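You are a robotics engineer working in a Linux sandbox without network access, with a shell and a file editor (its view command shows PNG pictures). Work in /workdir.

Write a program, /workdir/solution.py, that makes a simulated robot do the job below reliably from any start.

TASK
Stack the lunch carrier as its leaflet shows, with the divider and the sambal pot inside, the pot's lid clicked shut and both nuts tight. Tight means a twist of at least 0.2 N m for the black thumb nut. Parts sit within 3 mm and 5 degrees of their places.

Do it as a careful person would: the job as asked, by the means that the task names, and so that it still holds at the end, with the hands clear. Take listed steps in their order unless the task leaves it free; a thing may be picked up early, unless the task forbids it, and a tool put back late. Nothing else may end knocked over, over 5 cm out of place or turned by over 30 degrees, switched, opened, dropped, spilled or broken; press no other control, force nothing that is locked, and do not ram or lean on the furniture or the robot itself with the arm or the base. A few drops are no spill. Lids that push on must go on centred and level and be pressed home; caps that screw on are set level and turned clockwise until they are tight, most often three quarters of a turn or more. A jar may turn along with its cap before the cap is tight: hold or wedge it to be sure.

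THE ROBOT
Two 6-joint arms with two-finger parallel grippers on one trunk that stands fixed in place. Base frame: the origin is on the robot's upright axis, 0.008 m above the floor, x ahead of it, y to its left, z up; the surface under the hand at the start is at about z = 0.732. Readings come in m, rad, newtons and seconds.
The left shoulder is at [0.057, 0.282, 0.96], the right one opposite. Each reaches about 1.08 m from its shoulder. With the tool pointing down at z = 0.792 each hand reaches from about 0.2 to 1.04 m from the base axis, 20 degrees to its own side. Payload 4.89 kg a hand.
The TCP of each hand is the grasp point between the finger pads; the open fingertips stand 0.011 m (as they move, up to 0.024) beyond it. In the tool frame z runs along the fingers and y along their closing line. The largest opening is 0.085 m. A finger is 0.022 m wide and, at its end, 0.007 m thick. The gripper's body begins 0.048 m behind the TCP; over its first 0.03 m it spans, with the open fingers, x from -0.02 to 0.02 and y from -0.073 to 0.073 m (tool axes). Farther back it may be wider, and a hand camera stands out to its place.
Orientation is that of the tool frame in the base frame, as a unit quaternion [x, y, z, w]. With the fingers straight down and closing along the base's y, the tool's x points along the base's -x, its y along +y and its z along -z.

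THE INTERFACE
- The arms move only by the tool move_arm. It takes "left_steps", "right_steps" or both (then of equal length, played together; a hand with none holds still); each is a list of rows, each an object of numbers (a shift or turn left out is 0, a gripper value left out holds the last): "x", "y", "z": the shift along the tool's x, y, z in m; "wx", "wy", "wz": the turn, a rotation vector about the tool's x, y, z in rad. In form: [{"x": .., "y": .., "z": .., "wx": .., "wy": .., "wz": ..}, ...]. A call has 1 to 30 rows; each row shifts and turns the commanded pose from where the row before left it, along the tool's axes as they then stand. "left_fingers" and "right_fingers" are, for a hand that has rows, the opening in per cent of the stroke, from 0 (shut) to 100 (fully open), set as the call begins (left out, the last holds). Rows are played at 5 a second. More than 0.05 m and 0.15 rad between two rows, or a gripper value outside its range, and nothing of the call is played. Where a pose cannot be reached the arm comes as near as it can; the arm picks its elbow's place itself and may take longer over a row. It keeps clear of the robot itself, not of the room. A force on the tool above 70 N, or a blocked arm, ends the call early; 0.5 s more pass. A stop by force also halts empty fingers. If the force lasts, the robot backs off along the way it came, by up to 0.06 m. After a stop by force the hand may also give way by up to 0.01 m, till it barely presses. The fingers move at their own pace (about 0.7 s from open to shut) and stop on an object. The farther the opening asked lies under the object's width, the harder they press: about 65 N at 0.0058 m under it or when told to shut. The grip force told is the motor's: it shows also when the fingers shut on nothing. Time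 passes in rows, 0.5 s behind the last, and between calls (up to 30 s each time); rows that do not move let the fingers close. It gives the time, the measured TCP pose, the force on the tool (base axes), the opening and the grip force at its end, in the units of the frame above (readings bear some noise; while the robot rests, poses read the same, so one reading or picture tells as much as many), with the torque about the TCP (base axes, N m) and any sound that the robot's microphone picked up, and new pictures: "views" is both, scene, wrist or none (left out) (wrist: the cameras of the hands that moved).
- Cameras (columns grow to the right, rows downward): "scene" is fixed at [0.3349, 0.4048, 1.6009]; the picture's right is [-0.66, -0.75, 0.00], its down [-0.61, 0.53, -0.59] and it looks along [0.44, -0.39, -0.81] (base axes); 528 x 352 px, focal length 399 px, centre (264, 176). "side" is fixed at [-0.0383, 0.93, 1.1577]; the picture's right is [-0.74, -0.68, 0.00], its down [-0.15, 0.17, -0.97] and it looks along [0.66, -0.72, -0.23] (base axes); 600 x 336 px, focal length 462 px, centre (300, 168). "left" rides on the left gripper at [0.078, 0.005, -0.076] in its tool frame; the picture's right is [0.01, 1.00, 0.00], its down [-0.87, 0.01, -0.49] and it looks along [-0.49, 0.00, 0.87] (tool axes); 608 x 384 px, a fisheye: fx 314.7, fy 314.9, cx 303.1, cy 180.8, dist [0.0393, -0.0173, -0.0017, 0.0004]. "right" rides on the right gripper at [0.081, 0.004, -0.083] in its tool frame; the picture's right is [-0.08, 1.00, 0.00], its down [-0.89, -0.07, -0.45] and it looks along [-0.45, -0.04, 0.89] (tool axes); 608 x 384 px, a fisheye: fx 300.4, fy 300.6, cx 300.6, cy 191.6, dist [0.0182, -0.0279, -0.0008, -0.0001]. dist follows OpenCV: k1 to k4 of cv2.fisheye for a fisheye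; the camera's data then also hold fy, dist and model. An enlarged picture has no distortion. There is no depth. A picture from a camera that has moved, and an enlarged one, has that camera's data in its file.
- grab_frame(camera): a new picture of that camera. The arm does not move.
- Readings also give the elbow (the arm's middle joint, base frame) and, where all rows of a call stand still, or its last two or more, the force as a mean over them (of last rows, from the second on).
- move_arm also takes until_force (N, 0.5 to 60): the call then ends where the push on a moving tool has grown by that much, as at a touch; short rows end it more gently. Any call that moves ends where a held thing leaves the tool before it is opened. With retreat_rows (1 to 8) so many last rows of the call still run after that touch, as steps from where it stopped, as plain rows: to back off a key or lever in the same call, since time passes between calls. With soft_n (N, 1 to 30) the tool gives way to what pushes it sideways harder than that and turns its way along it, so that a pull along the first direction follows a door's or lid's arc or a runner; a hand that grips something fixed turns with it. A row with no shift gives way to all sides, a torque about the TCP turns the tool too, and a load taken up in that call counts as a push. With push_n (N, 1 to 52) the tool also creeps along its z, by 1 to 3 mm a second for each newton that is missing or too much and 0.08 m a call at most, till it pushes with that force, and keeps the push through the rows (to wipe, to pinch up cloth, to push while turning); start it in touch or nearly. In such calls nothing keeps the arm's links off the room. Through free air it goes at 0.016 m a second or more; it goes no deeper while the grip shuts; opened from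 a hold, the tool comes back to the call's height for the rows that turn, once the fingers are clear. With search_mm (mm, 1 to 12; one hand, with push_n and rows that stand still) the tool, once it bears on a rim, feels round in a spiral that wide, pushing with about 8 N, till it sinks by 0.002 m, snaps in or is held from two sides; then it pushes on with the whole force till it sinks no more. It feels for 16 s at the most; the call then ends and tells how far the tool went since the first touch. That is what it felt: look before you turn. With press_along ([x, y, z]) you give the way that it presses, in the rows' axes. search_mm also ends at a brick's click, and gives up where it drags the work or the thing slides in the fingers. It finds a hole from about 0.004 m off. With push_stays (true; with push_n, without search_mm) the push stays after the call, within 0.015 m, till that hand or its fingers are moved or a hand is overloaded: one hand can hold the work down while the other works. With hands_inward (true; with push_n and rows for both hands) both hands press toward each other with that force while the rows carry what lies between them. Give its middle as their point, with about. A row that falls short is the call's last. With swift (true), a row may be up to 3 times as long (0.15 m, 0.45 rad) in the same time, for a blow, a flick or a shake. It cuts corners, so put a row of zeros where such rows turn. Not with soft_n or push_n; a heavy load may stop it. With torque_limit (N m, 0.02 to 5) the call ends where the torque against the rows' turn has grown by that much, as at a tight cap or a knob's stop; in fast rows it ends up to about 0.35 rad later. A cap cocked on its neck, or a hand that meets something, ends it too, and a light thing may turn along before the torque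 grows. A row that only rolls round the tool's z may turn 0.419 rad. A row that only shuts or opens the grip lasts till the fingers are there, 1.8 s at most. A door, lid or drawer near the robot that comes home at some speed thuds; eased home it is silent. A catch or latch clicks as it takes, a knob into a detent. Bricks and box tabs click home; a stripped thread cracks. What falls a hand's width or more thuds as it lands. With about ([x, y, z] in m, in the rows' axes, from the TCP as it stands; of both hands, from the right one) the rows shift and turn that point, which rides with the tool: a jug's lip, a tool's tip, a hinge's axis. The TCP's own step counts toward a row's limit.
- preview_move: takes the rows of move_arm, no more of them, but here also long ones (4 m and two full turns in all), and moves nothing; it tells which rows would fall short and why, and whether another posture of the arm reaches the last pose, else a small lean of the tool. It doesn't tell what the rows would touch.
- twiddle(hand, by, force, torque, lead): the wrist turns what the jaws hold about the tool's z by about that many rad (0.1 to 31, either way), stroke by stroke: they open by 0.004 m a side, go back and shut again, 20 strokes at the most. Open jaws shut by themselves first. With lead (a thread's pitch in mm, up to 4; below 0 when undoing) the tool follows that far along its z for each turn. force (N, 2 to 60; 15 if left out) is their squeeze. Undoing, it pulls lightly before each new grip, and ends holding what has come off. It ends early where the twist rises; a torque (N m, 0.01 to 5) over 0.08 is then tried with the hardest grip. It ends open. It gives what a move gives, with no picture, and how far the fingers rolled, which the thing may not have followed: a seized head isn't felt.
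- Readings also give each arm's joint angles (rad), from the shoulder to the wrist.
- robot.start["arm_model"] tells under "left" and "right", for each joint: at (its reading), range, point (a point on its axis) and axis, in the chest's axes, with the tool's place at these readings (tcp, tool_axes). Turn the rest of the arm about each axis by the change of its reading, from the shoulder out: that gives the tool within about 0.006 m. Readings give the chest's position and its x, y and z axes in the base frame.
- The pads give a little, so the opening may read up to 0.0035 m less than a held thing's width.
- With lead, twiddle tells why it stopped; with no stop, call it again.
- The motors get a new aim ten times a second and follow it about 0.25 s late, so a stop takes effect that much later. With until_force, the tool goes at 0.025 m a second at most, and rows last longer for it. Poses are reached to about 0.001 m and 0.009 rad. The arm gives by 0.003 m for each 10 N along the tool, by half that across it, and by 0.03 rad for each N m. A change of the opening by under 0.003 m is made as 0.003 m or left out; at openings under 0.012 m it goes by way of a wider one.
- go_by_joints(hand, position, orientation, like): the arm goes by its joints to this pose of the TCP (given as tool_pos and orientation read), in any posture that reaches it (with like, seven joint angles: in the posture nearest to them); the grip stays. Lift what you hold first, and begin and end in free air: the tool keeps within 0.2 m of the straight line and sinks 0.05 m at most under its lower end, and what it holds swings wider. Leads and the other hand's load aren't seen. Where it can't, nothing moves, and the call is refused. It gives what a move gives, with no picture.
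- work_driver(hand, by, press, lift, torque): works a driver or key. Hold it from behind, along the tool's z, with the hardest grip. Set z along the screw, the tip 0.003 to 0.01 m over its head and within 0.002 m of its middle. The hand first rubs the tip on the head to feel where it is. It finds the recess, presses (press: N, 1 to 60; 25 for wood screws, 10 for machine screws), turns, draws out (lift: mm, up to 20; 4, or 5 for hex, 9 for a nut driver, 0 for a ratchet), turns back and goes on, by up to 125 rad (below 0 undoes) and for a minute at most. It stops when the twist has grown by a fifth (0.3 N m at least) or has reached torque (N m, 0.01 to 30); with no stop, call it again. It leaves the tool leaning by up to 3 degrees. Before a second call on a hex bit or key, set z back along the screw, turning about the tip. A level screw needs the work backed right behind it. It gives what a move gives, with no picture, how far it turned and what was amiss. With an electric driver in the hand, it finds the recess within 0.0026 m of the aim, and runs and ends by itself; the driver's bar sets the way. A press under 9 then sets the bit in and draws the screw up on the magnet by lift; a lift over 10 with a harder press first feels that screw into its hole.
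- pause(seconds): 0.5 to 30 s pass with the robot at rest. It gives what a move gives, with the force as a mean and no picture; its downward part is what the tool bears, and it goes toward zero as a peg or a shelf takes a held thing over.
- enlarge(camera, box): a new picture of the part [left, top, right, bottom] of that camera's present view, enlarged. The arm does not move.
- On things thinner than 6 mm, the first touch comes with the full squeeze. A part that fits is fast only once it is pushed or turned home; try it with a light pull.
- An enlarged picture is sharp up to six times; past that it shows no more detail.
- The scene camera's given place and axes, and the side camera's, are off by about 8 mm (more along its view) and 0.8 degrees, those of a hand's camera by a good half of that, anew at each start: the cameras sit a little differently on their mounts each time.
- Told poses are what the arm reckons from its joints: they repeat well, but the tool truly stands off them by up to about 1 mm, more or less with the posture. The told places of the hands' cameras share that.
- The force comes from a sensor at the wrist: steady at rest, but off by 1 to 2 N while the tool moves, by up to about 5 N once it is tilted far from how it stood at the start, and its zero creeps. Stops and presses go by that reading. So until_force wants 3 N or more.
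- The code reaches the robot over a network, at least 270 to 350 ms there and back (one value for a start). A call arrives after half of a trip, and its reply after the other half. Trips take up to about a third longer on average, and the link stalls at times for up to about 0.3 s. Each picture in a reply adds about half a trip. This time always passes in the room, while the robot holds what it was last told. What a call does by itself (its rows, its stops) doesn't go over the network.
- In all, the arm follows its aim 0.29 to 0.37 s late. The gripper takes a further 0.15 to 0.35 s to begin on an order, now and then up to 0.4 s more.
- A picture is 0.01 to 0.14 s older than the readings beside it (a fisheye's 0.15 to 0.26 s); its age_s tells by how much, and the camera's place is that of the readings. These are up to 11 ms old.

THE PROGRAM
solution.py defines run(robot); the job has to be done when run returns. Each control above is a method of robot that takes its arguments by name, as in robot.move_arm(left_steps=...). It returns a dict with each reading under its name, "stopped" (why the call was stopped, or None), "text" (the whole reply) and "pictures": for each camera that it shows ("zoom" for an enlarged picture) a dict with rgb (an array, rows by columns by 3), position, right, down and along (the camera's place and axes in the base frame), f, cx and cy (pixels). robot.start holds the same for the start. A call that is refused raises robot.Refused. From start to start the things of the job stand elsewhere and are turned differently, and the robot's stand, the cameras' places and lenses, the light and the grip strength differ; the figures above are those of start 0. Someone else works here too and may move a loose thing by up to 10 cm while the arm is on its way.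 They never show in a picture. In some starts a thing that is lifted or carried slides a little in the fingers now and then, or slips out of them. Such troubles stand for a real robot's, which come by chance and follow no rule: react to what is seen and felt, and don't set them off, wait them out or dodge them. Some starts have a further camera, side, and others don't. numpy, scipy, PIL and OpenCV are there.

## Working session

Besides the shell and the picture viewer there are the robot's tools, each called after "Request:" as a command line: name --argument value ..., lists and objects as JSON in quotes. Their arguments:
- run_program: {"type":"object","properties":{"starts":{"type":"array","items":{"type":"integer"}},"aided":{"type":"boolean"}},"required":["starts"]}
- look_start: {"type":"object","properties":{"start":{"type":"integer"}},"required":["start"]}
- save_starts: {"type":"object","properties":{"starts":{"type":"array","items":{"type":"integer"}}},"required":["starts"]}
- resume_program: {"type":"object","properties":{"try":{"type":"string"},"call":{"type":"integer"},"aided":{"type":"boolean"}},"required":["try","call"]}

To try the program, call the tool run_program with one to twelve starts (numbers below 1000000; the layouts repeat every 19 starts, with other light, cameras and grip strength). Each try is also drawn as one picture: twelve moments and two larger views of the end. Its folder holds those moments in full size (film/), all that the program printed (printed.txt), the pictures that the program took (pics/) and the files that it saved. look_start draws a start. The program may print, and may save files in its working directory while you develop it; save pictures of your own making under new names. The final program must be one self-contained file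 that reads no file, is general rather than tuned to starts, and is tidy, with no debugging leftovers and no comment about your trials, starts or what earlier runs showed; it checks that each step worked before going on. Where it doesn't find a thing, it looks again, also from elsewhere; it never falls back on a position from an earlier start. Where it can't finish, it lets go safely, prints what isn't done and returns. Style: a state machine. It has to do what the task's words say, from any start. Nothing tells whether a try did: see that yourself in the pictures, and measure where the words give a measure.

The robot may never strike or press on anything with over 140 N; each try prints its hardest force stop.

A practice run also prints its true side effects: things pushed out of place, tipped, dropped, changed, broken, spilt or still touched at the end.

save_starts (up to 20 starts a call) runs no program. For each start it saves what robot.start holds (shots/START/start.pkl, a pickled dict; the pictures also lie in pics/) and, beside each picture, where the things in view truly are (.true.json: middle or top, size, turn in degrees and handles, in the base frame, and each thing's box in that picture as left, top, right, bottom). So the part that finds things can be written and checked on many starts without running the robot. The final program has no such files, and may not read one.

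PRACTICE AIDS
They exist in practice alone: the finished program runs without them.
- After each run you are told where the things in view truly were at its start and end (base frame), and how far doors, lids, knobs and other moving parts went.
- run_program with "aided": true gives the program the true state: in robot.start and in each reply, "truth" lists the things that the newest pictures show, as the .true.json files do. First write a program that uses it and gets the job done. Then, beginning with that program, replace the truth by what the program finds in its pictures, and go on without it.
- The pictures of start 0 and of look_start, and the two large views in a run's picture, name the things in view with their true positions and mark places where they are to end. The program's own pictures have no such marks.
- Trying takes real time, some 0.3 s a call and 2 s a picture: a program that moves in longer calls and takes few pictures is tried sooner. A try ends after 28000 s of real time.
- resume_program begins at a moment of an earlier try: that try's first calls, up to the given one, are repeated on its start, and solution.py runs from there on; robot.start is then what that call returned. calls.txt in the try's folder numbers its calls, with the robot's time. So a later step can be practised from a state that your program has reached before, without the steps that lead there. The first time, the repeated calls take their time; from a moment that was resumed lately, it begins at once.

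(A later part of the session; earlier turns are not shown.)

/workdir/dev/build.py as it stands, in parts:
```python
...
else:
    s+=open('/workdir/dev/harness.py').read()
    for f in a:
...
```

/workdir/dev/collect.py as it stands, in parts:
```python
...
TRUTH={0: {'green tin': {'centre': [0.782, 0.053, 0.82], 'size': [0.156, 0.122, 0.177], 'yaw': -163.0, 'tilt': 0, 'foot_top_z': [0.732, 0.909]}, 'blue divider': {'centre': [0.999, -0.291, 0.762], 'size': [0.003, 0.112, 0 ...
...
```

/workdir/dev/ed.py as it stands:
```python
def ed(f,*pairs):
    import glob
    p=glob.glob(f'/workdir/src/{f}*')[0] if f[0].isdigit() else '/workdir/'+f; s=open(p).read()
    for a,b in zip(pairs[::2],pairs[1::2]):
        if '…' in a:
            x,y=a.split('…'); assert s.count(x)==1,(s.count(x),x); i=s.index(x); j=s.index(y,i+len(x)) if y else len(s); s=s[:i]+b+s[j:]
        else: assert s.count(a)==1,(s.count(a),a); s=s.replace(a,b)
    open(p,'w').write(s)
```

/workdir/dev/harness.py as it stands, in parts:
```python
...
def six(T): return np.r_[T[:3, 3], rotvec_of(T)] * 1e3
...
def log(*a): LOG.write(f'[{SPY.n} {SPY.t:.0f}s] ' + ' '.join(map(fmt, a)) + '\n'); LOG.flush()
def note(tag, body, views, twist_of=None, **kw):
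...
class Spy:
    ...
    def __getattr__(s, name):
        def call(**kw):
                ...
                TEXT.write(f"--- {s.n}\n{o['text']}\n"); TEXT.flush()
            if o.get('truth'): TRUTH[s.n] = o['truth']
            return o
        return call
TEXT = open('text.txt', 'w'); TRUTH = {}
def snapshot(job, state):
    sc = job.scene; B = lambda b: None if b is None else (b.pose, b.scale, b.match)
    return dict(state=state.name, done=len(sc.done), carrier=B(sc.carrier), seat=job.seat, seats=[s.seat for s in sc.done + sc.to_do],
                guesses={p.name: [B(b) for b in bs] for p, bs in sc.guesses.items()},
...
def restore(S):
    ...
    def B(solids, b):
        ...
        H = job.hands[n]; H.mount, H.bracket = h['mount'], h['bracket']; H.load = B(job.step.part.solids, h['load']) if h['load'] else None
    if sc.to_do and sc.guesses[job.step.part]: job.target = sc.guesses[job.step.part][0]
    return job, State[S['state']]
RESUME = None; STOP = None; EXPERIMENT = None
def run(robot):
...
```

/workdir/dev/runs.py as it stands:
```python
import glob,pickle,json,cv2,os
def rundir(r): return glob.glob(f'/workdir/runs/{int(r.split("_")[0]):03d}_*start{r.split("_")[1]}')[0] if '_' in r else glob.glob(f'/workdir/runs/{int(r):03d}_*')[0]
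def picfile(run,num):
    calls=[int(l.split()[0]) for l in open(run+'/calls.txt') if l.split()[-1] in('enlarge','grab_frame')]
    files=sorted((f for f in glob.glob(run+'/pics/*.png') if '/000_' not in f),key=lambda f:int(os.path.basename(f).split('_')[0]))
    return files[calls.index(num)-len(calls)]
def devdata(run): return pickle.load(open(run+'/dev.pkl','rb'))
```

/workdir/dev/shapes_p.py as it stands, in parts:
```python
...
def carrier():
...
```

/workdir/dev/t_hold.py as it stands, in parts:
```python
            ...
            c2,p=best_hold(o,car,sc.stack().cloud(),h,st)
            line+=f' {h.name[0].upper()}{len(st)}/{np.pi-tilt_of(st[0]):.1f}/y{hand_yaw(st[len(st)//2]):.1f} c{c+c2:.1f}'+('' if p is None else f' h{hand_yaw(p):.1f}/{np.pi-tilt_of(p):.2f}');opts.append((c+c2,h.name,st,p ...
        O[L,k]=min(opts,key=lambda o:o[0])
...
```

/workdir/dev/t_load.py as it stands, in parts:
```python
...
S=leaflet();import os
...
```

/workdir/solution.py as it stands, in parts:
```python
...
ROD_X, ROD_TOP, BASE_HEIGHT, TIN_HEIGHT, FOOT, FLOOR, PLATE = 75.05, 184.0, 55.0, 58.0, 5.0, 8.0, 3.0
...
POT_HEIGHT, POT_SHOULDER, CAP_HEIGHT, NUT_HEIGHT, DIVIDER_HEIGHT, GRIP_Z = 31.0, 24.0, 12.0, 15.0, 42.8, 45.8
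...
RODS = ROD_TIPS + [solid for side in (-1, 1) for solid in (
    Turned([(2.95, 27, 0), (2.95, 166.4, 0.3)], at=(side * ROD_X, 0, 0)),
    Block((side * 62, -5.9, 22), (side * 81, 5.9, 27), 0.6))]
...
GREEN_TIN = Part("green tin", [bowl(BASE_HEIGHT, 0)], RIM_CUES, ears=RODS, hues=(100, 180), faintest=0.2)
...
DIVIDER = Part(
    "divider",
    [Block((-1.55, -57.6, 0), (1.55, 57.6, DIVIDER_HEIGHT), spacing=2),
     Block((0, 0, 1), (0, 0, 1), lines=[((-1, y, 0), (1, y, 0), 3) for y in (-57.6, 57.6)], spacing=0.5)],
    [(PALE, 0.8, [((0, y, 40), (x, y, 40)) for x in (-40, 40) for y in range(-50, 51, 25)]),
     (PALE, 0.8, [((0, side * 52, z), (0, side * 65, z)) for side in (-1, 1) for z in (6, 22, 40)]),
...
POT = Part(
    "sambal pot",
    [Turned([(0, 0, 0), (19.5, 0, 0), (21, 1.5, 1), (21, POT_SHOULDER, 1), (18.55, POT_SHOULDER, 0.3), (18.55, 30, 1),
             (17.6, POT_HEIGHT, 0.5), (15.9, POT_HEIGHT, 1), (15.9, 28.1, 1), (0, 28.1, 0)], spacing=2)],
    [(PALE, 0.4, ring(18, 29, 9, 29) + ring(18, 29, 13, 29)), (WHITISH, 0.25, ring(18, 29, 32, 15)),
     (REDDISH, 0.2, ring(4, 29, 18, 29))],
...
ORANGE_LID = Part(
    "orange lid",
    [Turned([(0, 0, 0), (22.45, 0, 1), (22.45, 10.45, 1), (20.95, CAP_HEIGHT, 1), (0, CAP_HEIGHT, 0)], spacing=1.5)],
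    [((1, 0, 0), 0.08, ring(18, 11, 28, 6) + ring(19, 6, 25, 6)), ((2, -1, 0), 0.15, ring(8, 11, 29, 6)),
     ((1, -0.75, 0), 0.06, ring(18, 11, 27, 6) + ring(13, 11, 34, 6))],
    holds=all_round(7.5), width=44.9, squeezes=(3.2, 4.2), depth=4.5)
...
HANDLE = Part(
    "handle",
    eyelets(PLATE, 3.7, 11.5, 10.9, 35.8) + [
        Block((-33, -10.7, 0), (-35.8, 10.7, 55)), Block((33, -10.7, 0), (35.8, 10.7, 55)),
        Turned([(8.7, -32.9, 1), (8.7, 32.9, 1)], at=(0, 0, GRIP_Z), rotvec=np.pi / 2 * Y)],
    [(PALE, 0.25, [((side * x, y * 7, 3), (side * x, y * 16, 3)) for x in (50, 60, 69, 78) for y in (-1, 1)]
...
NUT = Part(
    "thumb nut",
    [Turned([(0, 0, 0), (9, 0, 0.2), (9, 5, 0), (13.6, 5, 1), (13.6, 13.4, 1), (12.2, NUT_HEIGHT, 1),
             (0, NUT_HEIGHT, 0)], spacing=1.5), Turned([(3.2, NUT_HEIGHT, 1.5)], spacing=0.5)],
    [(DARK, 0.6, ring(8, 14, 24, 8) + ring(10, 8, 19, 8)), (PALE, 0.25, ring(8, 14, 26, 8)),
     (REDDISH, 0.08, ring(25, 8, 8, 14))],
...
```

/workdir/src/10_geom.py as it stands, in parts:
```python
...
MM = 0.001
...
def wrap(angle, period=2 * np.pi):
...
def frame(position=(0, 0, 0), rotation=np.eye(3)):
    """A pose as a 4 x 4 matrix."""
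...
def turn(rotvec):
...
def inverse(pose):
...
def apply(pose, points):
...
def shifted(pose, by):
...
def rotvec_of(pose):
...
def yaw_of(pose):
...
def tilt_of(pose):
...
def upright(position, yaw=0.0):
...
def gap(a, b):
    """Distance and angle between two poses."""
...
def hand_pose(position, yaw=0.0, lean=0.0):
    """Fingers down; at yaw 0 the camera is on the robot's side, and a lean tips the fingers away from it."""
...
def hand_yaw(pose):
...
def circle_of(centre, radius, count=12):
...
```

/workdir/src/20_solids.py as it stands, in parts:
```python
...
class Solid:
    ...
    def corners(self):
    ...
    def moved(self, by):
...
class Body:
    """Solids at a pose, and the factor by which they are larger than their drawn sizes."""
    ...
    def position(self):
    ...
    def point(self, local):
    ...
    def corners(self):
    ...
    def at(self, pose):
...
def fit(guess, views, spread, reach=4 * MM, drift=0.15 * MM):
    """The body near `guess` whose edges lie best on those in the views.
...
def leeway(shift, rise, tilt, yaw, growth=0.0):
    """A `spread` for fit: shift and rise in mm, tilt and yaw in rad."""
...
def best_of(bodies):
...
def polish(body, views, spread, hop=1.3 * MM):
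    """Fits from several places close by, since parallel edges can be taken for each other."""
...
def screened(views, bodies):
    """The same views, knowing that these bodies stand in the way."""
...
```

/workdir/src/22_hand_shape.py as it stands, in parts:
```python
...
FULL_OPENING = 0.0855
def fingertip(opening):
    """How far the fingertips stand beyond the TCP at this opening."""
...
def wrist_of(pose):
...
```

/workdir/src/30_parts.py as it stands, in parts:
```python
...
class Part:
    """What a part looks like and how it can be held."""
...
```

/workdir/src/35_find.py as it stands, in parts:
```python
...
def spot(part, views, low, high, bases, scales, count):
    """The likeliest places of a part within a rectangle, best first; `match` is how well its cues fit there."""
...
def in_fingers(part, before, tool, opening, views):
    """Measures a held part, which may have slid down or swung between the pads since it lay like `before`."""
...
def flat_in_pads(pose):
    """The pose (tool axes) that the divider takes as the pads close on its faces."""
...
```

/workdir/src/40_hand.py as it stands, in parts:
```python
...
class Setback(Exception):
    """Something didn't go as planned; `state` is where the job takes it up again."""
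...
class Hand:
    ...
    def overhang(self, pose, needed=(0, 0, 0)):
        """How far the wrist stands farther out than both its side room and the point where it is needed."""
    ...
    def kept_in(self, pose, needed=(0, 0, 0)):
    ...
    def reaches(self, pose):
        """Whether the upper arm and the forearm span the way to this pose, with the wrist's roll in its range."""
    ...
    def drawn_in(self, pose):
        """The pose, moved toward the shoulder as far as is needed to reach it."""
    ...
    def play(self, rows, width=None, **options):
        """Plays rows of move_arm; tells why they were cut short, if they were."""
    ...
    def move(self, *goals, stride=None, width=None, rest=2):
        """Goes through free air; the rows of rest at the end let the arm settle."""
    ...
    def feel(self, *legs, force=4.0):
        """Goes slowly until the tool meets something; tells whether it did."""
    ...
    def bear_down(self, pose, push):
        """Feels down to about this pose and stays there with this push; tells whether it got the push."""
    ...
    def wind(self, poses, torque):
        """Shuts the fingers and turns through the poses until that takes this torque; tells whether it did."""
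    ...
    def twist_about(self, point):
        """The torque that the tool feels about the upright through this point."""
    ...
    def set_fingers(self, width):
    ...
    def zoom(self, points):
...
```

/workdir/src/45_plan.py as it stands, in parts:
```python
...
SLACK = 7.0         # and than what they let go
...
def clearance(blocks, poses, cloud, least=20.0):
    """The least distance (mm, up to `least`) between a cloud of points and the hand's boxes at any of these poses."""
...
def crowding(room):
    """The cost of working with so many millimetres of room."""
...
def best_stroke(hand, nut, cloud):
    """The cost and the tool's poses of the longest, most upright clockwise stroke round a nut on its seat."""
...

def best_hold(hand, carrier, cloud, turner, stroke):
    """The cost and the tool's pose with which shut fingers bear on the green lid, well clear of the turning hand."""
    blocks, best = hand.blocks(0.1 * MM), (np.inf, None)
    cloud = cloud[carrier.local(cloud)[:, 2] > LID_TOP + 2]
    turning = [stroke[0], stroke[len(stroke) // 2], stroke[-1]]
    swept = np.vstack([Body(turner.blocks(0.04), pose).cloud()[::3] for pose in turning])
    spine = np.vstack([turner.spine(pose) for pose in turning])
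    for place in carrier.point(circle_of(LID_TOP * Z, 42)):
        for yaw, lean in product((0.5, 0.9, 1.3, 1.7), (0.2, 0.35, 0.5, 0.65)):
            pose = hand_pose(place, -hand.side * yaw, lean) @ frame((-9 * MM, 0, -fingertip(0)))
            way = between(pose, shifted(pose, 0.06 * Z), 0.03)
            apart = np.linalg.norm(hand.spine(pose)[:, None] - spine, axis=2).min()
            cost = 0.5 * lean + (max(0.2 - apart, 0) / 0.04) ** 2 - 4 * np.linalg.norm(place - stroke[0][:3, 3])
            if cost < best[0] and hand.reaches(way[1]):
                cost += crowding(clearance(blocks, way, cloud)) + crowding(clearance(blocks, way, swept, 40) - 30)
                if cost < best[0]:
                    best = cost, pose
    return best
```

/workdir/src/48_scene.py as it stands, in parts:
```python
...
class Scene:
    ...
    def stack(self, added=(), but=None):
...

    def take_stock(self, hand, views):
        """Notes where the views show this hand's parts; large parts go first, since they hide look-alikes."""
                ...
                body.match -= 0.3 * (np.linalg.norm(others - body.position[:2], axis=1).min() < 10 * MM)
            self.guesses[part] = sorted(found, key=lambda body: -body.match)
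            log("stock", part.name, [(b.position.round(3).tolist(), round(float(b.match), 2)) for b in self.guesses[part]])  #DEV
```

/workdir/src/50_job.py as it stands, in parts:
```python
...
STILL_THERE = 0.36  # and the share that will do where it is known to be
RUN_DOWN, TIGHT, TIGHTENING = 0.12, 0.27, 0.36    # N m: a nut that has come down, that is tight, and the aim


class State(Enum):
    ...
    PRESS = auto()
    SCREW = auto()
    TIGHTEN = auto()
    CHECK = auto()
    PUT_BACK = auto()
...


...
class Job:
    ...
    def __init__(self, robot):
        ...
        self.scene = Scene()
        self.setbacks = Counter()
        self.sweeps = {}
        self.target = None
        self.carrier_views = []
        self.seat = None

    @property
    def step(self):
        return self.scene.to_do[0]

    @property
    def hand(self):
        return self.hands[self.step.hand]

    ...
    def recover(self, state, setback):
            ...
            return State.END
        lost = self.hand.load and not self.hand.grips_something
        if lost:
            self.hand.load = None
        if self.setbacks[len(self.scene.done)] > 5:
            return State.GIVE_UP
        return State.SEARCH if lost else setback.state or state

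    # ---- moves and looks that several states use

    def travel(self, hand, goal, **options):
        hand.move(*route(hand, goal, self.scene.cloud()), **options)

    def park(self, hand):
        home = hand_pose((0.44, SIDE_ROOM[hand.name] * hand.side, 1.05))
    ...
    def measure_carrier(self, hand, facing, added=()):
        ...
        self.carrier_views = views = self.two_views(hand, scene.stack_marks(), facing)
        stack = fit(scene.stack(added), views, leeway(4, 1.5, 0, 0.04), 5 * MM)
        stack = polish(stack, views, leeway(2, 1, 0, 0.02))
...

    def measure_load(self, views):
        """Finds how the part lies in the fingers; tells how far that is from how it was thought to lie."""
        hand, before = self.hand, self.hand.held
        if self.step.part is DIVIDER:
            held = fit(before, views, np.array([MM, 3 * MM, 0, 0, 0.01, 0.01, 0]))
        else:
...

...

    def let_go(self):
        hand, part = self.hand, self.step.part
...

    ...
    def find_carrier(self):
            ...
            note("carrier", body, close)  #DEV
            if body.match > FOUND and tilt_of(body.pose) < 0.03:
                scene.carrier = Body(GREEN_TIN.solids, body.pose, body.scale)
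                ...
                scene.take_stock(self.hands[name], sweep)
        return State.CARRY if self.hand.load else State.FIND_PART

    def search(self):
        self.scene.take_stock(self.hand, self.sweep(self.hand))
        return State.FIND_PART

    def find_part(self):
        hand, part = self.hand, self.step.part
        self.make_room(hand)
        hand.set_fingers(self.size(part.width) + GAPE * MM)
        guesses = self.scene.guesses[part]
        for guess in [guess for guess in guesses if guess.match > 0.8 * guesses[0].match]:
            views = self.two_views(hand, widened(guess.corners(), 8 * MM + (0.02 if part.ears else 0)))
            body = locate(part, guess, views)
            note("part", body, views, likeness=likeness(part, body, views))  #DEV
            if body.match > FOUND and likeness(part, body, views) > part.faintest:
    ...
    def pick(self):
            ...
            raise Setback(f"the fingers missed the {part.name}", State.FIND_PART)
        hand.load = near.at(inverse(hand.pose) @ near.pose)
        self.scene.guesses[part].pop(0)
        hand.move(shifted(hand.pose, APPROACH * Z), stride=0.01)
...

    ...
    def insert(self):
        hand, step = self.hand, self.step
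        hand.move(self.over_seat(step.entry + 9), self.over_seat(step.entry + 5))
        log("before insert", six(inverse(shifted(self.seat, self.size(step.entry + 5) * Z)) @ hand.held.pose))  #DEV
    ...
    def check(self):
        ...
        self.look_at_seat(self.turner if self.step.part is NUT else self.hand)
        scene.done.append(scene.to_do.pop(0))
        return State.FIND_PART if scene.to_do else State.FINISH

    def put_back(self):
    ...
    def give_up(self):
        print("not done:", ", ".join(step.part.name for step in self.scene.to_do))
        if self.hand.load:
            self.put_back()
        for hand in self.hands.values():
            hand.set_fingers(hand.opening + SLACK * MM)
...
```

```bash
cd /workdir && . dev/env && python - <<'E'
from ed import ed
ed('45','def best_hold…','''def best_hold(hand, carrier, cloud, turner, stroke):
    """The cost and the tool's pose with which shut fingers bear on the green lid, well clear of the turning hand."""
    blocks, options = hand.blocks(0.1 * MM), []
    local = carrier.local(cloud)
    cloud = cloud[(local[:, 2] > LID_TOP + 2) | (np.linalg.norm(local[:, :2], axis=1) > 66)]
    turning = stroke[::len(stroke) // 3] + stroke[-1:]
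    swept = np.vstack([Body(turner.blocks(0.035), pose).cloud()[::3] for pose in turning])
    spine = np.vstack([turner.spine(pose) for pose in turning])
    places = carrier.point(circle_of(LID_TOP * Z, 48, 18))
    for place, yaw, lean in product(places, np.arange(0.3, 1.9, 0.3), np.arange(0.35, 1.15, 0.15)):
        pose = hand_pose(place, -hand.side * yaw, lean) @ frame((-9 * MM, 0, -fingertip(0)))
        apart = np.linalg.norm(hand.spine(pose)[:, None] - spine, axis=2).min()
        if apart > 0.15 and hand.reaches(shifted(pose, 0.03 * Z)):
            options.append((lean + (max(0.2 - apart, 0) / 0.05) ** 2 + 20 * hand.overhang(pose), pose))
    best = np.inf, None
    for cost, pose in sorted(options, key=lambda option: option[0]):
        if cost < best[0]:
            way = [pose, shifted(pose, 0.015 * Z), shifted(pose, 0.015 * Z) @ frame(-0.04 * Z)]
            cost += crowding(clearance(blocks, way, cloud)) + crowding(clearance(blocks, way, swept, 40) / 2 - 10)
        if cost < best[0]:
            best = cost, pose
    return best
''')
ed('dev/t_hold.py',"f' h{hand_yaw(p):.1f}/{np.pi-tilt_of(p):.2f}'","f' h{hand_yaw(p):.1f}/{np.pi-tilt_of(p):.2f}/d{1e3*np.linalg.norm((apply(p,(.009,0,.0247))-st[0][:3,3])[:2]):.0f}'")
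E
python dev/t_hold.py
```

```text
 0 [0.78 0.05]   17 || L18/0.0/y0.2 cinf R18/0.0/y0.2 c1.5 h-1.8/0.95/d103 || L17/0.0/y0.3 c1.4 h0.9/0.95/d103 -- 2
 1 [0.63 0.1 ]   81 || L18/0.0/y1.4 cinf R18/0.0/y1.4 c1.2 h-1.2/0.80/d104 || L16/0.0/y1.4 c1.5 h0.9/0.95/d104 R16/0.0/y1.4 cinf 2
 2 [0.77 0.03]   73 || L19/0.0/y1.3 cinf R19/0.0/y1.3 c1.1 h-1.2/0.65/d112 || L18/0.0/y1.2 c1.3 h1.8/0.80/d112 R10/0.2/y1.2 cinf 2
 3 [0.69 0.03]  119 || L18/0.0/y-1.1 c1.9 h0.3/1.10/d107 R18/0.0/y-1.1 c1.3 h-0.6/0.80/d107 || L18/0.0/y-1.1 c1.2 h1.5/0.65/d107 R18/0.0/y-1.1 cinf 2
 4 [0.78 0.03]   13 || L18/0.0/y0.2 c1.4 h0.9/0.95/d110 R10/0.2/y0.2 c2.4 h-0.3/1.10/d116 || L18/0.0/y0.2 c3.2 h1.8/1.10/d110 R18/0.0/y0.2 c1.4 h-1.8/0.95/d110 2
 5 [0.74 0.06]   87 || L19/0.0/y1.5 c1.2 h0.9/0.80/d114 R14/0.1/y1.4 cinf || L19/0.0/y1.5 cinf R19/0.0/y1.5 c1.1 h-0.9/0.65/d114 2
 6 [ 0.78 -0.06]  167 || L18/0.0/y-0.3 c1.4 h1.8/0.95/d109 R18/0.0/y-0.3 c3.1 h-1.8/1.10/d109 || -- R18/0.0/y-0.3 c1.4 h-0.9/0.95/d97 2
 7 [0.67 0.03]   82 || L19/0.0/y1.4 cinf R19/0.0/y1.4 c1.1 h-1.2/0.65/d114 || L18/0.0/y1.4 c1.2 h0.9/0.80/d114 R18/0.0/y1.4 cinf 2
 8 [0.73 0.03]   25 || L18/0.0/y0.4 c1.4 h1.2/0.95/d102 R18/0.0/y0.4 c1.4 h-0.3/0.95/d102 || L18/0.0/y0.4 cinf R18/0.0/y0.4 c1.4 h-1.8/0.95/d102 2
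 9 [0.73 0.04]    7 || L19/0.0/y0.1 c1.9 h1.8/1.10/d114 R19/0.0/y0.1 c1.5 h-1.8/0.95/d114 || L18/0.0/y0.1 c1.2 h0.6/0.80/d114 R15/0.1/y0.1 c1.7 h-0.6/0.95/d113 2
10 [ 0.75 -0.04]   53 || L19/0.0/y0.9 c1.4 h0.3/0.95/d99 R19/0.0/y0.9 c1.9 h-0.3/1.10/d99 || L21/0.0/y0.9 cinf R21/0.0/y0.9 c1.2 h-1.8/0.80/d99 2
11 [ 0.83 -0.03]  129 || -- R7/0.1/y-0.6 c2.1 h-1.5/0.80/d111 || L19/0.0/y-0.9 c1.2 h1.8/0.65/d112 R19/0.0/y-0.9 cinf 1
12 [0.74 0.06]   87 || L19/0.0/y1.5 c1.2 h0.9/0.80/d115 R13/0.1/y1.4 cinf || L19/0.0/y1.5 cinf R19/0.0/y1.5 c1.1 h-0.9/0.65/d115 2
13 [0.77 0.04]   63 || L18/0.0/y1.1 cinf R18/0.0/y1.1 c1.2 h-1.5/0.80/d104 || L17/0.0/y1.1 c1.4 h1.8/0.95/d104 R8/0.2/y1.1 c4.3 h-0.3/1.10/d109 2
14 [0.61 0.05]  102 || L16/0.0/y-1.4 cinf R16/0.0/y-1.4 c1.5 h-0.6/0.95/d104 || L18/0.0/y-1.4 c1.2 h1.2/0.80/d104 R18/0.0/y-1.4 cinf 2
15 [ 0.81 -0.01]   62 || L17/0.0/y1.1 c1.4 h1.8/0.95/d103 R7/0.2/y1.1 c4.3 h-0.3/1.10/d108 || L17/0.0/y1.1 cinf R17/0.0/y1.1 c1.3 h-1.5/0.80/d103 2
16 [0.77 0.08]   93 || L18/0.0/y-1.6 c1.2 h0.9/0.80/d107 -- || L17/0.0/y1.6 cinf R17/0.0/y1.6 c1.3 h-0.9/0.80/d107 2
17 [0.71 0.01]   73 || L19/0.0/y1.3 cinf R19/0.0/y1.3 c1.1 h-1.2/0.65/d114 || L18/0.0/y1.2 c1.2 h1.8/0.80/d114 R18/0.0/y1.2 c2.8 h-0.3/1.10/d114 2
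18 [0.81 0.06]   17 || L19/0.0/y0.3 c3.4 h1.8/1.10/d114 R19/0.0/y0.3 c1.3 h-1.8/0.80/d114 || L8/0.1/y0.0 c2.0 h0.9/0.80/d112 -- 1
```

```bash
cd /workdir && . dev/env && python - <<'E'
from ed import ed
ed('50',
'RUN_DOWN, TIGHT, TIGHTENING = 0.12, 0.27, 0.36    # N m: a nut that has come down, that is tight, and the aim\n','PATIENCE = 8        # setbacks in one step before the job is given up\n',
'''    SCREW = auto()
    TIGHTEN = auto()
''','''    REACH_NUT = auto()
    STEADY = auto()
    RUN_DOWN = auto()
    TIGHTEN = auto()
    LET_UP = auto()
''',
'''        self.setbacks = Counter()…    @property
    def step''','''        self.setbacks = Counter()
        self.interrupted = State.FIND_PART
        self.sweeps = {}
        self.carrier_views = []
        self.target = self.seat = None
        self.stroke, self.hold, self.turned = [], None, 0.0

    @property
    def tries(self):
        """How often the present step has been set back."""
        return self.setbacks[len(self.scene.done)]

''',
'''        lost = self.hand.load and…    # ---- moves''','''        lost = self.hand.load and not self.hand.grips_something
        if lost:
            self.hand.load = None
        if self.tries > PATIENCE:
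            return State.GIVE_UP
        if self.hold is not None:
            self.stroke = []
            return State.LET_UP
        if setback.state is State.FIND_CARRIER:
            self.interrupted = state
        return State.SEARCH if lost else setback.state or state

''',
'''        stack = fit(scene.stack(added), views''','''        stack = fit(scene.stack(added, but=self.step), views''',
'''        hand, before = self.hand, self.hand.held…        note("load"''','''        hand, before = self.hand, self.hand.held
        held = in_fingers(self.step.part, before, hand.pose, hand.opening, views)
''',
'''    def look_at_seat(…    def let_go''','''    def look_at_seat(self, proud):
        """Measures the carrier and the part set on it, which may stand so far (mm) over its seat.

        After a setback it looks from another side."""
        hand, step, scene = self.hand, self.step, self.scene
        yaw = wrap(yaw_of(scene.carrier.pose), np.pi) if step.part is DIVIDER else hand_yaw(hand.pose)
        facing = hand_pose((0, 0, 0), yaw - 0.7 * np.sign(yaw) * (self.tries % 2))
        self.make_room(hand)
        self.measure_carrier(hand, facing, [] if proud else step.solids)
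        views = screened(self.carrier_views, [scene.stack(but=step)])
        self.seat = upright(scene.carrier.point(step.seat), yaw_of(scene.carrier.pose))
        body = best_of(fit(Body(step.part.solids, shifted(self.seat, by * MM * Z), scene.carrier.scale), views,
                           leeway(3, 3, 0.05, 0.05)) for by in np.arange(0, proud + 7, 3))
        body = polish(body, views, leeway(2, 2, 0.03, 0.02))
        note("check", body, views, twist_of=inverse(self.seat) @ body.pose)  #DEV
        return body

    def sits(self, body, proud):
        """Whether the part is in its place, or no more than so many millimetres over it."""
        off = inverse(self.seat) @ body.pose
        angle = tilt_of(off) if self.step.part.is_round else gap(self.seat, body.pose)[1]
        return (body.match > FOUND and np.linalg.norm(off[:2, 3]) < 3 * MM and angle < 0.07
                and -3 * MM < off[2, 3] < (proud + 2.5) * MM)

''',
'''        whole = Part("carrier"…        views = sum(''','''        storeys = [solid.moved(step.seat) for step in scene.done if step.part.ears for solid in step.part.core]
        ears = [solid.moved(step.seat) for step in scene.done
                for solid in (step.part.core if step.part is HANDLE else step.part.ears)]
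        whole = Part("carrier", GREEN_TIN.core + storeys, top.cues, RODS + ears)
''',
'''            if body.match > FOUND and tilt_of(body.pose) < 0.03:''','''            if body.match > (STILL_THERE if storeys else FOUND) and tilt_of(body.pose) < 0.03:''',
'''        return State.CARRY if self.hand.load else State.FIND_PART
''','''        return self.interrupted
''',
'''        hand.load = near.at(inverse(hand.pose) @ near.pose)
''','''        in_hand = inverse(hand.pose) @ near.pose
        hand.load, hand.heard = near.at(flat_in_pads(in_hand) if part is DIVIDER else in_hand), ""
''',
'''        hand, step = self.hand, self.step
        hand.move(self.over_seat(step.entry + 9)…    def put_back''','''        """Lowers the part into its place by feel; a nut that lands on the rod's tip is tried close by."""
        hand, step, aim = self.hand, self.step, self.seat
        legs = [(step.entry + 2, 2)] + [(step.entry - 6, 2), (6, 5)] * (step.entry > 20)
        legs.append((-1 if step.part is POT else -6, 2))
        around = apply(turn(hand_yaw(hand.pose) * Z), circle_of(0, MM, 6))[[0, 3, 1, 4, 2, 5]]
        for aside in [np.zeros(3)] + list(around) * (step.part is NUT):
            self.seat = shifted(aim, aside)
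            hand.move(self.over_seat(step.entry + 9), self.over_seat(step.entry + 5))
            log("before insert", six(inverse(shifted(self.seat, self.size(step.entry + 5) * Z)) @ hand.held.pose))  #DEV
            hand.feel(*[(self.over_seat(height), stride * MM) for height, stride in legs])
            height = (hand.held.position[2] - self.seat[2, 3]) / self.size(1)
            log("inserted", height, six(inverse(aim) @ hand.held.pose))  #DEV
            if height < step.proud + 3.5 or not hand.grips_something:
                return State.RELEASE
            note("stopped", hand.held, [hand.zoom(widened(hand.held.corners(), 20 * MM))])  #DEV
        hand.move(self.over_seat(max(height, step.entry) + 12), stride=5 * MM)
        raise Setback(f"the {step.part.name} was stopped {height:.0f} mm over its seat", State.INSPECT)

    def release(self):
        self.let_go()
        return State.PRESS if self.step.part is ORANGE_LID else State.CHECK

    def press(self):
        """Presses the middle of the pot's lid with the shut fingers, harder and harder until it clicks."""
        def clicked():
            return "snap" in hand.heard or "click" in hand.heard

        hand, yaw = self.hand, hand_yaw(self.hand.pose)
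        lid = self.seated_part(self.step.proud)
        hand.set_fingers(0)
        top = hand_pose(lid.point(CAP_HEIGHT * Z) + fingertip(0) * Z, yaw)
        self.travel(hand, shifted(top, 0.02 * Z))
        free, pushes = hand.force[2], 0
        hand.feel((shifted(top, -5 * MM * Z), 2 * MM))
        while not clicked() and hand.force[2] - free < 56 and pushes < 20:
            hand.play([{"z": MM}] * 3)
            pushes += 1
        hand.play([{"z": -3 * MM}] * (pushes + 7))
        if not clicked():
            raise Setback("the pot's lid didn't click")
        return State.CHECK

    def reach_nut(self):
        """Chooses which hand turns the nut and which steadies the carrier, and sets the fingers round the nut."""
        step, scene, plans = self.step, self.scene, []
        for hand in self.hands.values():
            nut = Body(NUT.solids, frame(scene.carrier.point(step.seat)), scene.carrier.scale)
            cost, stroke = best_stroke(hand, nut, scene.stack(but=step).cloud())
            if stroke:
                more, hold = best_hold(self.other(hand), scene.carrier, scene.stack().cloud(), hand, stroke)
                plans.append((cost + more, hand.name, stroke, hold))
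        _, step.hand, stroke, hold = min(plans, default=(0, step.hand, [], None))
        if hold is None:
            raise Setback("there is no room to turn the nut", State.FIND_CARRIER)
        hand = self.hand
        hand.set_fingers(self.size(NUT.width) + SLACK * MM)
        middle = (self.seated_part(step.proud).position + self.seat[:3, 3]) / 2
        error = np.r_[middle[:2], self.seat[2, 3]] - nut.position
        self.stroke, self.hold = [shifted(pose, error) for pose in stroke], shifted(hold, error)
        log("stroke", hand.name, len(stroke), hand_yaw(stroke[0]), np.pi - tilt_of(stroke[0]), "hold", hand_yaw(hold), np.pi - tilt_of(hold))  #DEV
        self.travel(hand, hand.drawn_in(shifted(self.stroke[0], 0.035 * Z)))
        hand.move(shifted(self.stroke[0], 0.025 * Z))
        if hand.feel((self.stroke[0], 3 * MM)):
            raise Setback("the fingers met something on the way to the nut")
        return State.STEADY

    def steady(self):
        """The other hand bears on the green lid, so that the carrier can't turn along with the nut."""
        holder, over = self.other(self.hand), shifted(self.hold, 0.015 * Z)
        holder.set_fingers(0)
        holder.move(holder.kept_in(over @ frame(-0.12 * Z), wrist_of(over)), rest=0)
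        holder.move(over @ frame(-0.04 * Z), over, stride=0.02)
        if not holder.bear_down(self.hold, 14.0):
            raise Setback("the steadying hand didn't find the lid")
        return State.RUN_DOWN

    def run_down(self):
        """Turns the nut stroke by stroke until it resists."""
        hand, stroke = self.hand, self.stroke
        while self.turned < 90:
            self.turned += gap(stroke[0], stroke[-1])[1]
            snug = hand.wind([shifted(pose, -0.015 * MM * index * Z) for index, pose in enumerate(stroke)][1:], SNUG)
            hand.move(stroke[0], width=self.size(NUT.width) + SLACK * MM, rest=0)
            if snug:
                return State.TIGHTEN if self.step.twist > SNUG else State.LET_UP
        raise Setback("the nut turns without coming down")

    def tighten(self):
        """Turns on in small steps, reading the twist at rest after each, and lets go once the nut is tight."""
        hand, axis = self.hand, self.seat[:3, 3]
        free = hand.twist_about(axis)
        hand.set_fingers(0)
        for _ in range(int(gap(self.stroke[0], self.stroke[-1])[1] / 0.025)):
            hand.move(frame(axis) @ turn(-0.025 * Z) @ frame(-axis) @ hand.pose, rest=0)
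            log("tq", hand.twist_about(axis) - free, hand_yaw(hand.pose) * 1e3, self.other(hand).force)  #DEV
            if hand.twist_about(axis) - free > self.step.twist:
                return State.LET_UP
        hand.move(self.stroke[0], width=self.size(NUT.width) + SLACK * MM)
        return State.RUN_DOWN

    def let_up(self):
        hand, holder = self.hand, self.other(self.hand)
        hold, self.hold, self.turned = self.hold, None, 0.0
        hand.set_fingers(self.size(NUT.width) + SLACK * MM)
        if gap(holder.pose, hold)[0] < 0.06:
            over = shifted(holder.pose, 0.025 * Z)
            holder.move(over, stride=8 * MM, rest=0)
            holder.move(over @ frame(-0.04 * Z), holder.kept_in(over @ frame(-0.12 * Z), wrist_of(over)), rest=0)
        hand.move(shifted(hand.pose, 0.025 * Z), stride=8 * MM, rest=0)
        return State.CHECK if self.stroke else State.REACH_NUT

    def check(self):
        step, scene = self.step, self.scene
        body = self.seated_part(step.proud if step.part is NUT and not step.twist else 0)
        if step.part is NUT:
            step.raised = (body.position[2] - self.seat[2, 3]) / self.size(1)
        scene.done.append(scene.to_do.pop(0))
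        if not scene.to_do:
            return State.FINISH
        return State.REACH_NUT if self.step.twist else State.FIND_PART

''',
'''    def let_go(self):''','''    def seated_part(self, proud):
        """The part in its place. If two looks show that it isn't, it has to be taken again."""
        for _ in range(2):
            body = self.look_at_seat(proud)
            if self.sits(body, proud):
                return body
            self.setbacks[len(self.scene.done)] += 1
        raise Setback(f"the {self.step.part.name} isn't in its place",
                      State.REACH_NUT if self.step.twist else State.SEARCH)

    def let_go(self):''',
'''    def search(self):…    def find_part''','''    def search(self):
        """Looks for the part on the table, and on the carrier, where it may have been left or fallen."""
        hand, step, scene = self.hand, self.step, self.scene
        hand.set_fingers(FULL_OPENING)
        body = self.look_at_seat(step.proud + 1)
        if self.sits(body, step.proud) and self.target is not None:
            return State.PRESS if step.part is ORANGE_LID else State.CHECK
        scene.take_stock(hand, self.sweep(hand))
        if self.target is not None:
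            scene.add_guesses(step.part, [body] * (body.match > FOUND) + scene.on_top(step.part, self.carrier_views))
        return State.FIND_PART

''',
'''        scene.done.append(scene.to_do.pop(0))
''','''        scene.done.append(scene.to_do.pop(0))
        self.target = None
''',
'''        print("not done:", ", ".join(step.part.name for step in self.scene.to_do))
        if self.hand.load:
            self.put_back()
''','''        print("not done:", ", ".join(("screw down the " if step.twist else "fit the ") + step.part.name
                                     for step in self.scene.to_do))
        if self.hold is not None:
            self.let_up()
        if self.hand.load:
            self.put_back()
''')
ed('48','''    def take_stock(''','''    def on_top(self, part, views):
        """Where these views of the carrier show the part lying in its topmost tin or on its lid."""
        top, base = self.top_storey()
        middle = self.carrier.point((PLATE if top is GREEN_TIN else base + FLOOR) * Z)
        found = spot(part, views, middle[:2] - 0.06, middle[:2] + 0.06, [middle[2]], [self.carrier.scale], 2)
        return [body for body in found if body.match > part.faintest and not part.ears]

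    def add_guesses(self, part, bodies):
        self.guesses[part] = sorted(self.guesses[part] + bodies, key=lambda body: -body.match)

    def take_stock(''','''            self.guesses[part] = sorted(found, key=lambda body: -body.match)
''','''            self.add_guesses(part, found)
''')
ed('dev/harness.py',"seats=[s.seat for s in sc.done + sc.to_do],","raised=[s.raised for s in sc.done], who=[s.hand for s in sc.done + sc.to_do], target=B(job.target), stroke=job.stroke, hold=job.hold,",
"steps = sorted(sc.to_do…    def B(solids","""steps = sc.to_do
    for s, r in zip(steps, S.get('raised', [])): s.raised = r
    for s, r in zip(steps, S.get('who', [])): s.hand = r
    job.stroke, job.hold = S.get('stroke', []), S.get('hold')
    sc.done, sc.to_do = steps[:S['done']], steps[S['done']:]
""","    if sc.to_do and sc.guesses[job.step.part]: job.target = sc.guesses[job.step.part][0]\n","""    if sc.to_do:
        job.target = B(job.step.part.solids, S.get('target'))
        if S['state'] == 'PICK': job.target = sc.guesses[job.step.part][0]
""",
"            if o.get('truth'): TRUTH[s.n] = o['truth']\n","            if o.get('truth'): TRUTH[s.n] = o['truth']\n            if HOOK: HOOK(name, kw, o)\n","RESUME = None;","HOOK = None; RESUME = None;")
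E
cat > dev/x_prev.py <<E
HOLDS = pickle.loads(base64.b64decode($(python -c "
import pickle,base64
O=pickle.load(open('/tmp/holds.pkl','rb'))
print(base64.b64encode(pickle.dumps({k:(v[1],v[2][0],v[2][-1],v[3]) for k,v in O.items()})))")))
def EXPERIMENT(job, state):
    for h in job.hands.values(): job.park(h); h.set_fingers(0.034)
    def long(poses):
        R = []
        for a, b in zip(poses, poses[1:]):
            s = inverse(a) @ b; R.append(dict(zip(("x", "y", "z", "wx", "wy", "wz"), np.r_[s[:3, 3], rotvec_of(s)].tolist())))
        return R
    for k, (name, a, b, hold) in HOLDS.items():
        t = job.hands[name]; h = job.other(t); over = shifted(hold, .015 * Z); far = h.kept_in(over @ frame(-0.12 * Z), wrist_of(over))
        o = job.robot.preview_move(**{t.name + '_steps': long([t.pose, shifted(a, .025 * Z), a, a, a, a, b]), h.name + '_steps': long([h.pose, h.pose, h.pose, far, over, hold, hold])})
        if 'every row is in reach' not in o['text']: print(k, name, o['text'][:260])
    print('done')
E
python dev/build.py dev dev/x_prev.py
```

```text
1866 lines
```

Request:
run_program --starts '[0]' --aided true

```text
start 0: the program ran to its end; ended at 22 s after 42 calls; force stops 0; side effects: none; picture: runs/015_start0/film.png
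truly, at the start (base frame, m): green tin middle [0.782, 0.053, 0.82], turned -163.0 degrees; blue divider middle [0.999, -0.291, 0.762], turned 117.0 degrees; yellow tin middle [0.63, 0.248, 0.77], turned -141.0 degrees; sambal pot middle [0.684, -0.034, 0.747], turned -163.0 degrees; red tin middle [0.842, 0.27, 0.77], turned -117.0 degrees; green lid middle [0.959, -0.171, 0.754], turned -59.0 degrees; carrying handle middle [0.862, -0.191, 0.768], turned 123.0 degrees; orange lid middle [0.812, -0.226, 0.747], turned 141.0 degrees; black thumb nut middle [0.86, -0.267, 0.749], turned -28.0 degrees; black thumb nut middle [0.73, -0.378, 0.739], turned 11.0 degrees; tin board middle [0.777, 0.281, 0.737], turned -93.0 degrees; lid board middle [0.916, -0.217, 0.743], turned -69.0 degrees; checked tea towel middle [0.735, 0.608, 0.754], its own corners [[0.698, 0.675, 0.733], [0.813, 0.686, 0.733], [0.746, 0.548, 0.733], [0.605, 0.562, 0.733]], 21% lying open
truly, at the end (base frame, m): green tin middle [0.782, 0.053, 0.82], turned -163.0 degrees; blue divider middle [0.999, -0.291, 0.762], turned 117.0 degrees; yellow tin middle [0.63, 0.248, 0.77], turned -141.0 degrees; sambal pot middle [0.684, -0.034, 0.747], turned -163.0 degrees; red tin middle [0.842, 0.27, 0.77], turned -117.0 degrees; green lid middle [0.959, -0.171, 0.754], turned -59.0 degrees; carrying handle middle [0.862, -0.191, 0.768], turned 123.0 degrees; orange lid middle [0.812, -0.226, 0.747], turned 141.0 degrees; black thumb nut middle [0.86, -0.267, 0.749], turned -28.0 degrees; black thumb nut middle [0.73, -0.378, 0.739], turned 11.0 degrees; checked tea towel middle [0.735, 0.608, 0.754], its own corners [[0.698, 0.675, 0.733], [0.813, 0.686, 0.733], [0.746, 0.548, 0.733], [0.605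, 0.562, 0.733]], 21% lying open
done
```

```bash
cd /workdir && . dev/env && cat > dev/x_retest.py <<'E'

def HOOK(name, kw, o):
    if name == 'move_arm' and JOB.hold is not None and o.get('truth'):
        log('truth', [(t['name'][:9], t['centre'], t['yaw'], t['tilt']) for t in o['truth'] if t['name'] in ('green tin', 'green lid', 'black thumb nut')])
def EXPERIMENT(job, state):
    job.run(state)
    if job.scene.to_do: return
    log('RETEST')
    for s in job.scene.done[-2:]:
        job.scene.to_do = [replace(s, twist=RETWIST)]
        job.reach_nut(); job.steady(); job.tighten(); job.let_up(); job.check()
    job.finish()
RETWIST = 0.8
E
python -c "
from runs import *
print({k:v['state'] for k,v in devdata(rundir('14_8'))['states'].items() if 270<k<300})"; python dev/build.py dev dev/x_retest.py resume 014_start8 282
```

```text
{271: 'INSPECT', 275: 'ALIGN', 279: 'INSERT', 282: 'RELEASE', 284: 'SCREW'}
RELEASE 7
1868 lines
```

Request:
resume_program --try "014_start8" --call 282 --aided true

```text
start 8: the program ran to its end; ended at 2333 s after 938 calls; force stops 0; side effects: lid board was pushed out of place; picture: runs/016_start8/film.png
truly, at the start (base frame, m): green tin middle [0.727, 0.029, 0.832], turned 25.0 degrees; blue divider middle [0.813, -0.262, 0.775], turned 95.0 degrees; yellow tin middle [0.706, 0.33, 0.783], turned 172.0 degrees; sambal pot middle [0.578, 0.06, 0.759], turned 151.0 degrees; red tin middle [0.509, 0.284, 0.783], turned 134.0 degrees; green lid middle [0.805, -0.166, 0.766], turned 13.0 degrees; carrying handle middle [0.669, -0.167, 0.781], turned 102.0 degrees; orange lid middle [0.621, -0.237, 0.76], turned 49.0 degrees; black thumb nut middle [0.68, -0.273, 0.761], turned -13.0 degrees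; black thumb nut middle [0.599, -0.29, 0.752], turned -6.0 degrees; lid board middle [0.739, -0.199, 0.756], turned -74.0 degrees; tin board middle [0.628, 0.297, 0.75], turned -82.0 degrees
truly, at the end (base frame, m): green tin middle [0.751, -0.108, 0.832], turned 114.0 degrees; blue divider middle [0.749, -0.108, 0.769], turned 114.0 degrees; yellow tin middle [0.751, -0.109, 0.819], turned -66.0 degrees; sambal pot middle [0.75, -0.108, 0.814], turned -115.0 degrees; red tin middle [0.751, -0.108, 0.869], turned -65.0 degrees; green lid middle [0.752, -0.108, 0.903], turned 114.0 degrees; carrying handle middle [0.752, -0.108, 0.925], turned -65.0 degrees; orange lid middle [0.75, -0.108, 0.828], turned 113.0 degrees; black thumb nut middle [0.78, -0.173, 0.91], turned -157.0 degrees; black thumb nut middle [0.722, -0.043, 0.91], turned -164.0 degrees; checked tea towel middle [0.63, 0.603, 0.767], its own corners [[0.597, 0.672, 0.746], [0.713, 0.674, 0.746], [0.636, 0.542, 0.746], [0.496, 0.567, 0.746]], 21% lying open; tin board middle [0.628, 0.297, 0.75], turned -82.0 degrees; lid board middle [0.747, -0.323, 0.756], turned -80.0 degrees
run_down: the fingers lost the nut
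reach_nut: the carrier isn't where it was
run_down: the fingers lost the nut
reach_nut: the carrier isn't where it was
run_down: the fingers lost the nut
reach_nut: the carrier isn't where it was
check: the carrier isn't where it was
check: the carrier isn't where it was
```

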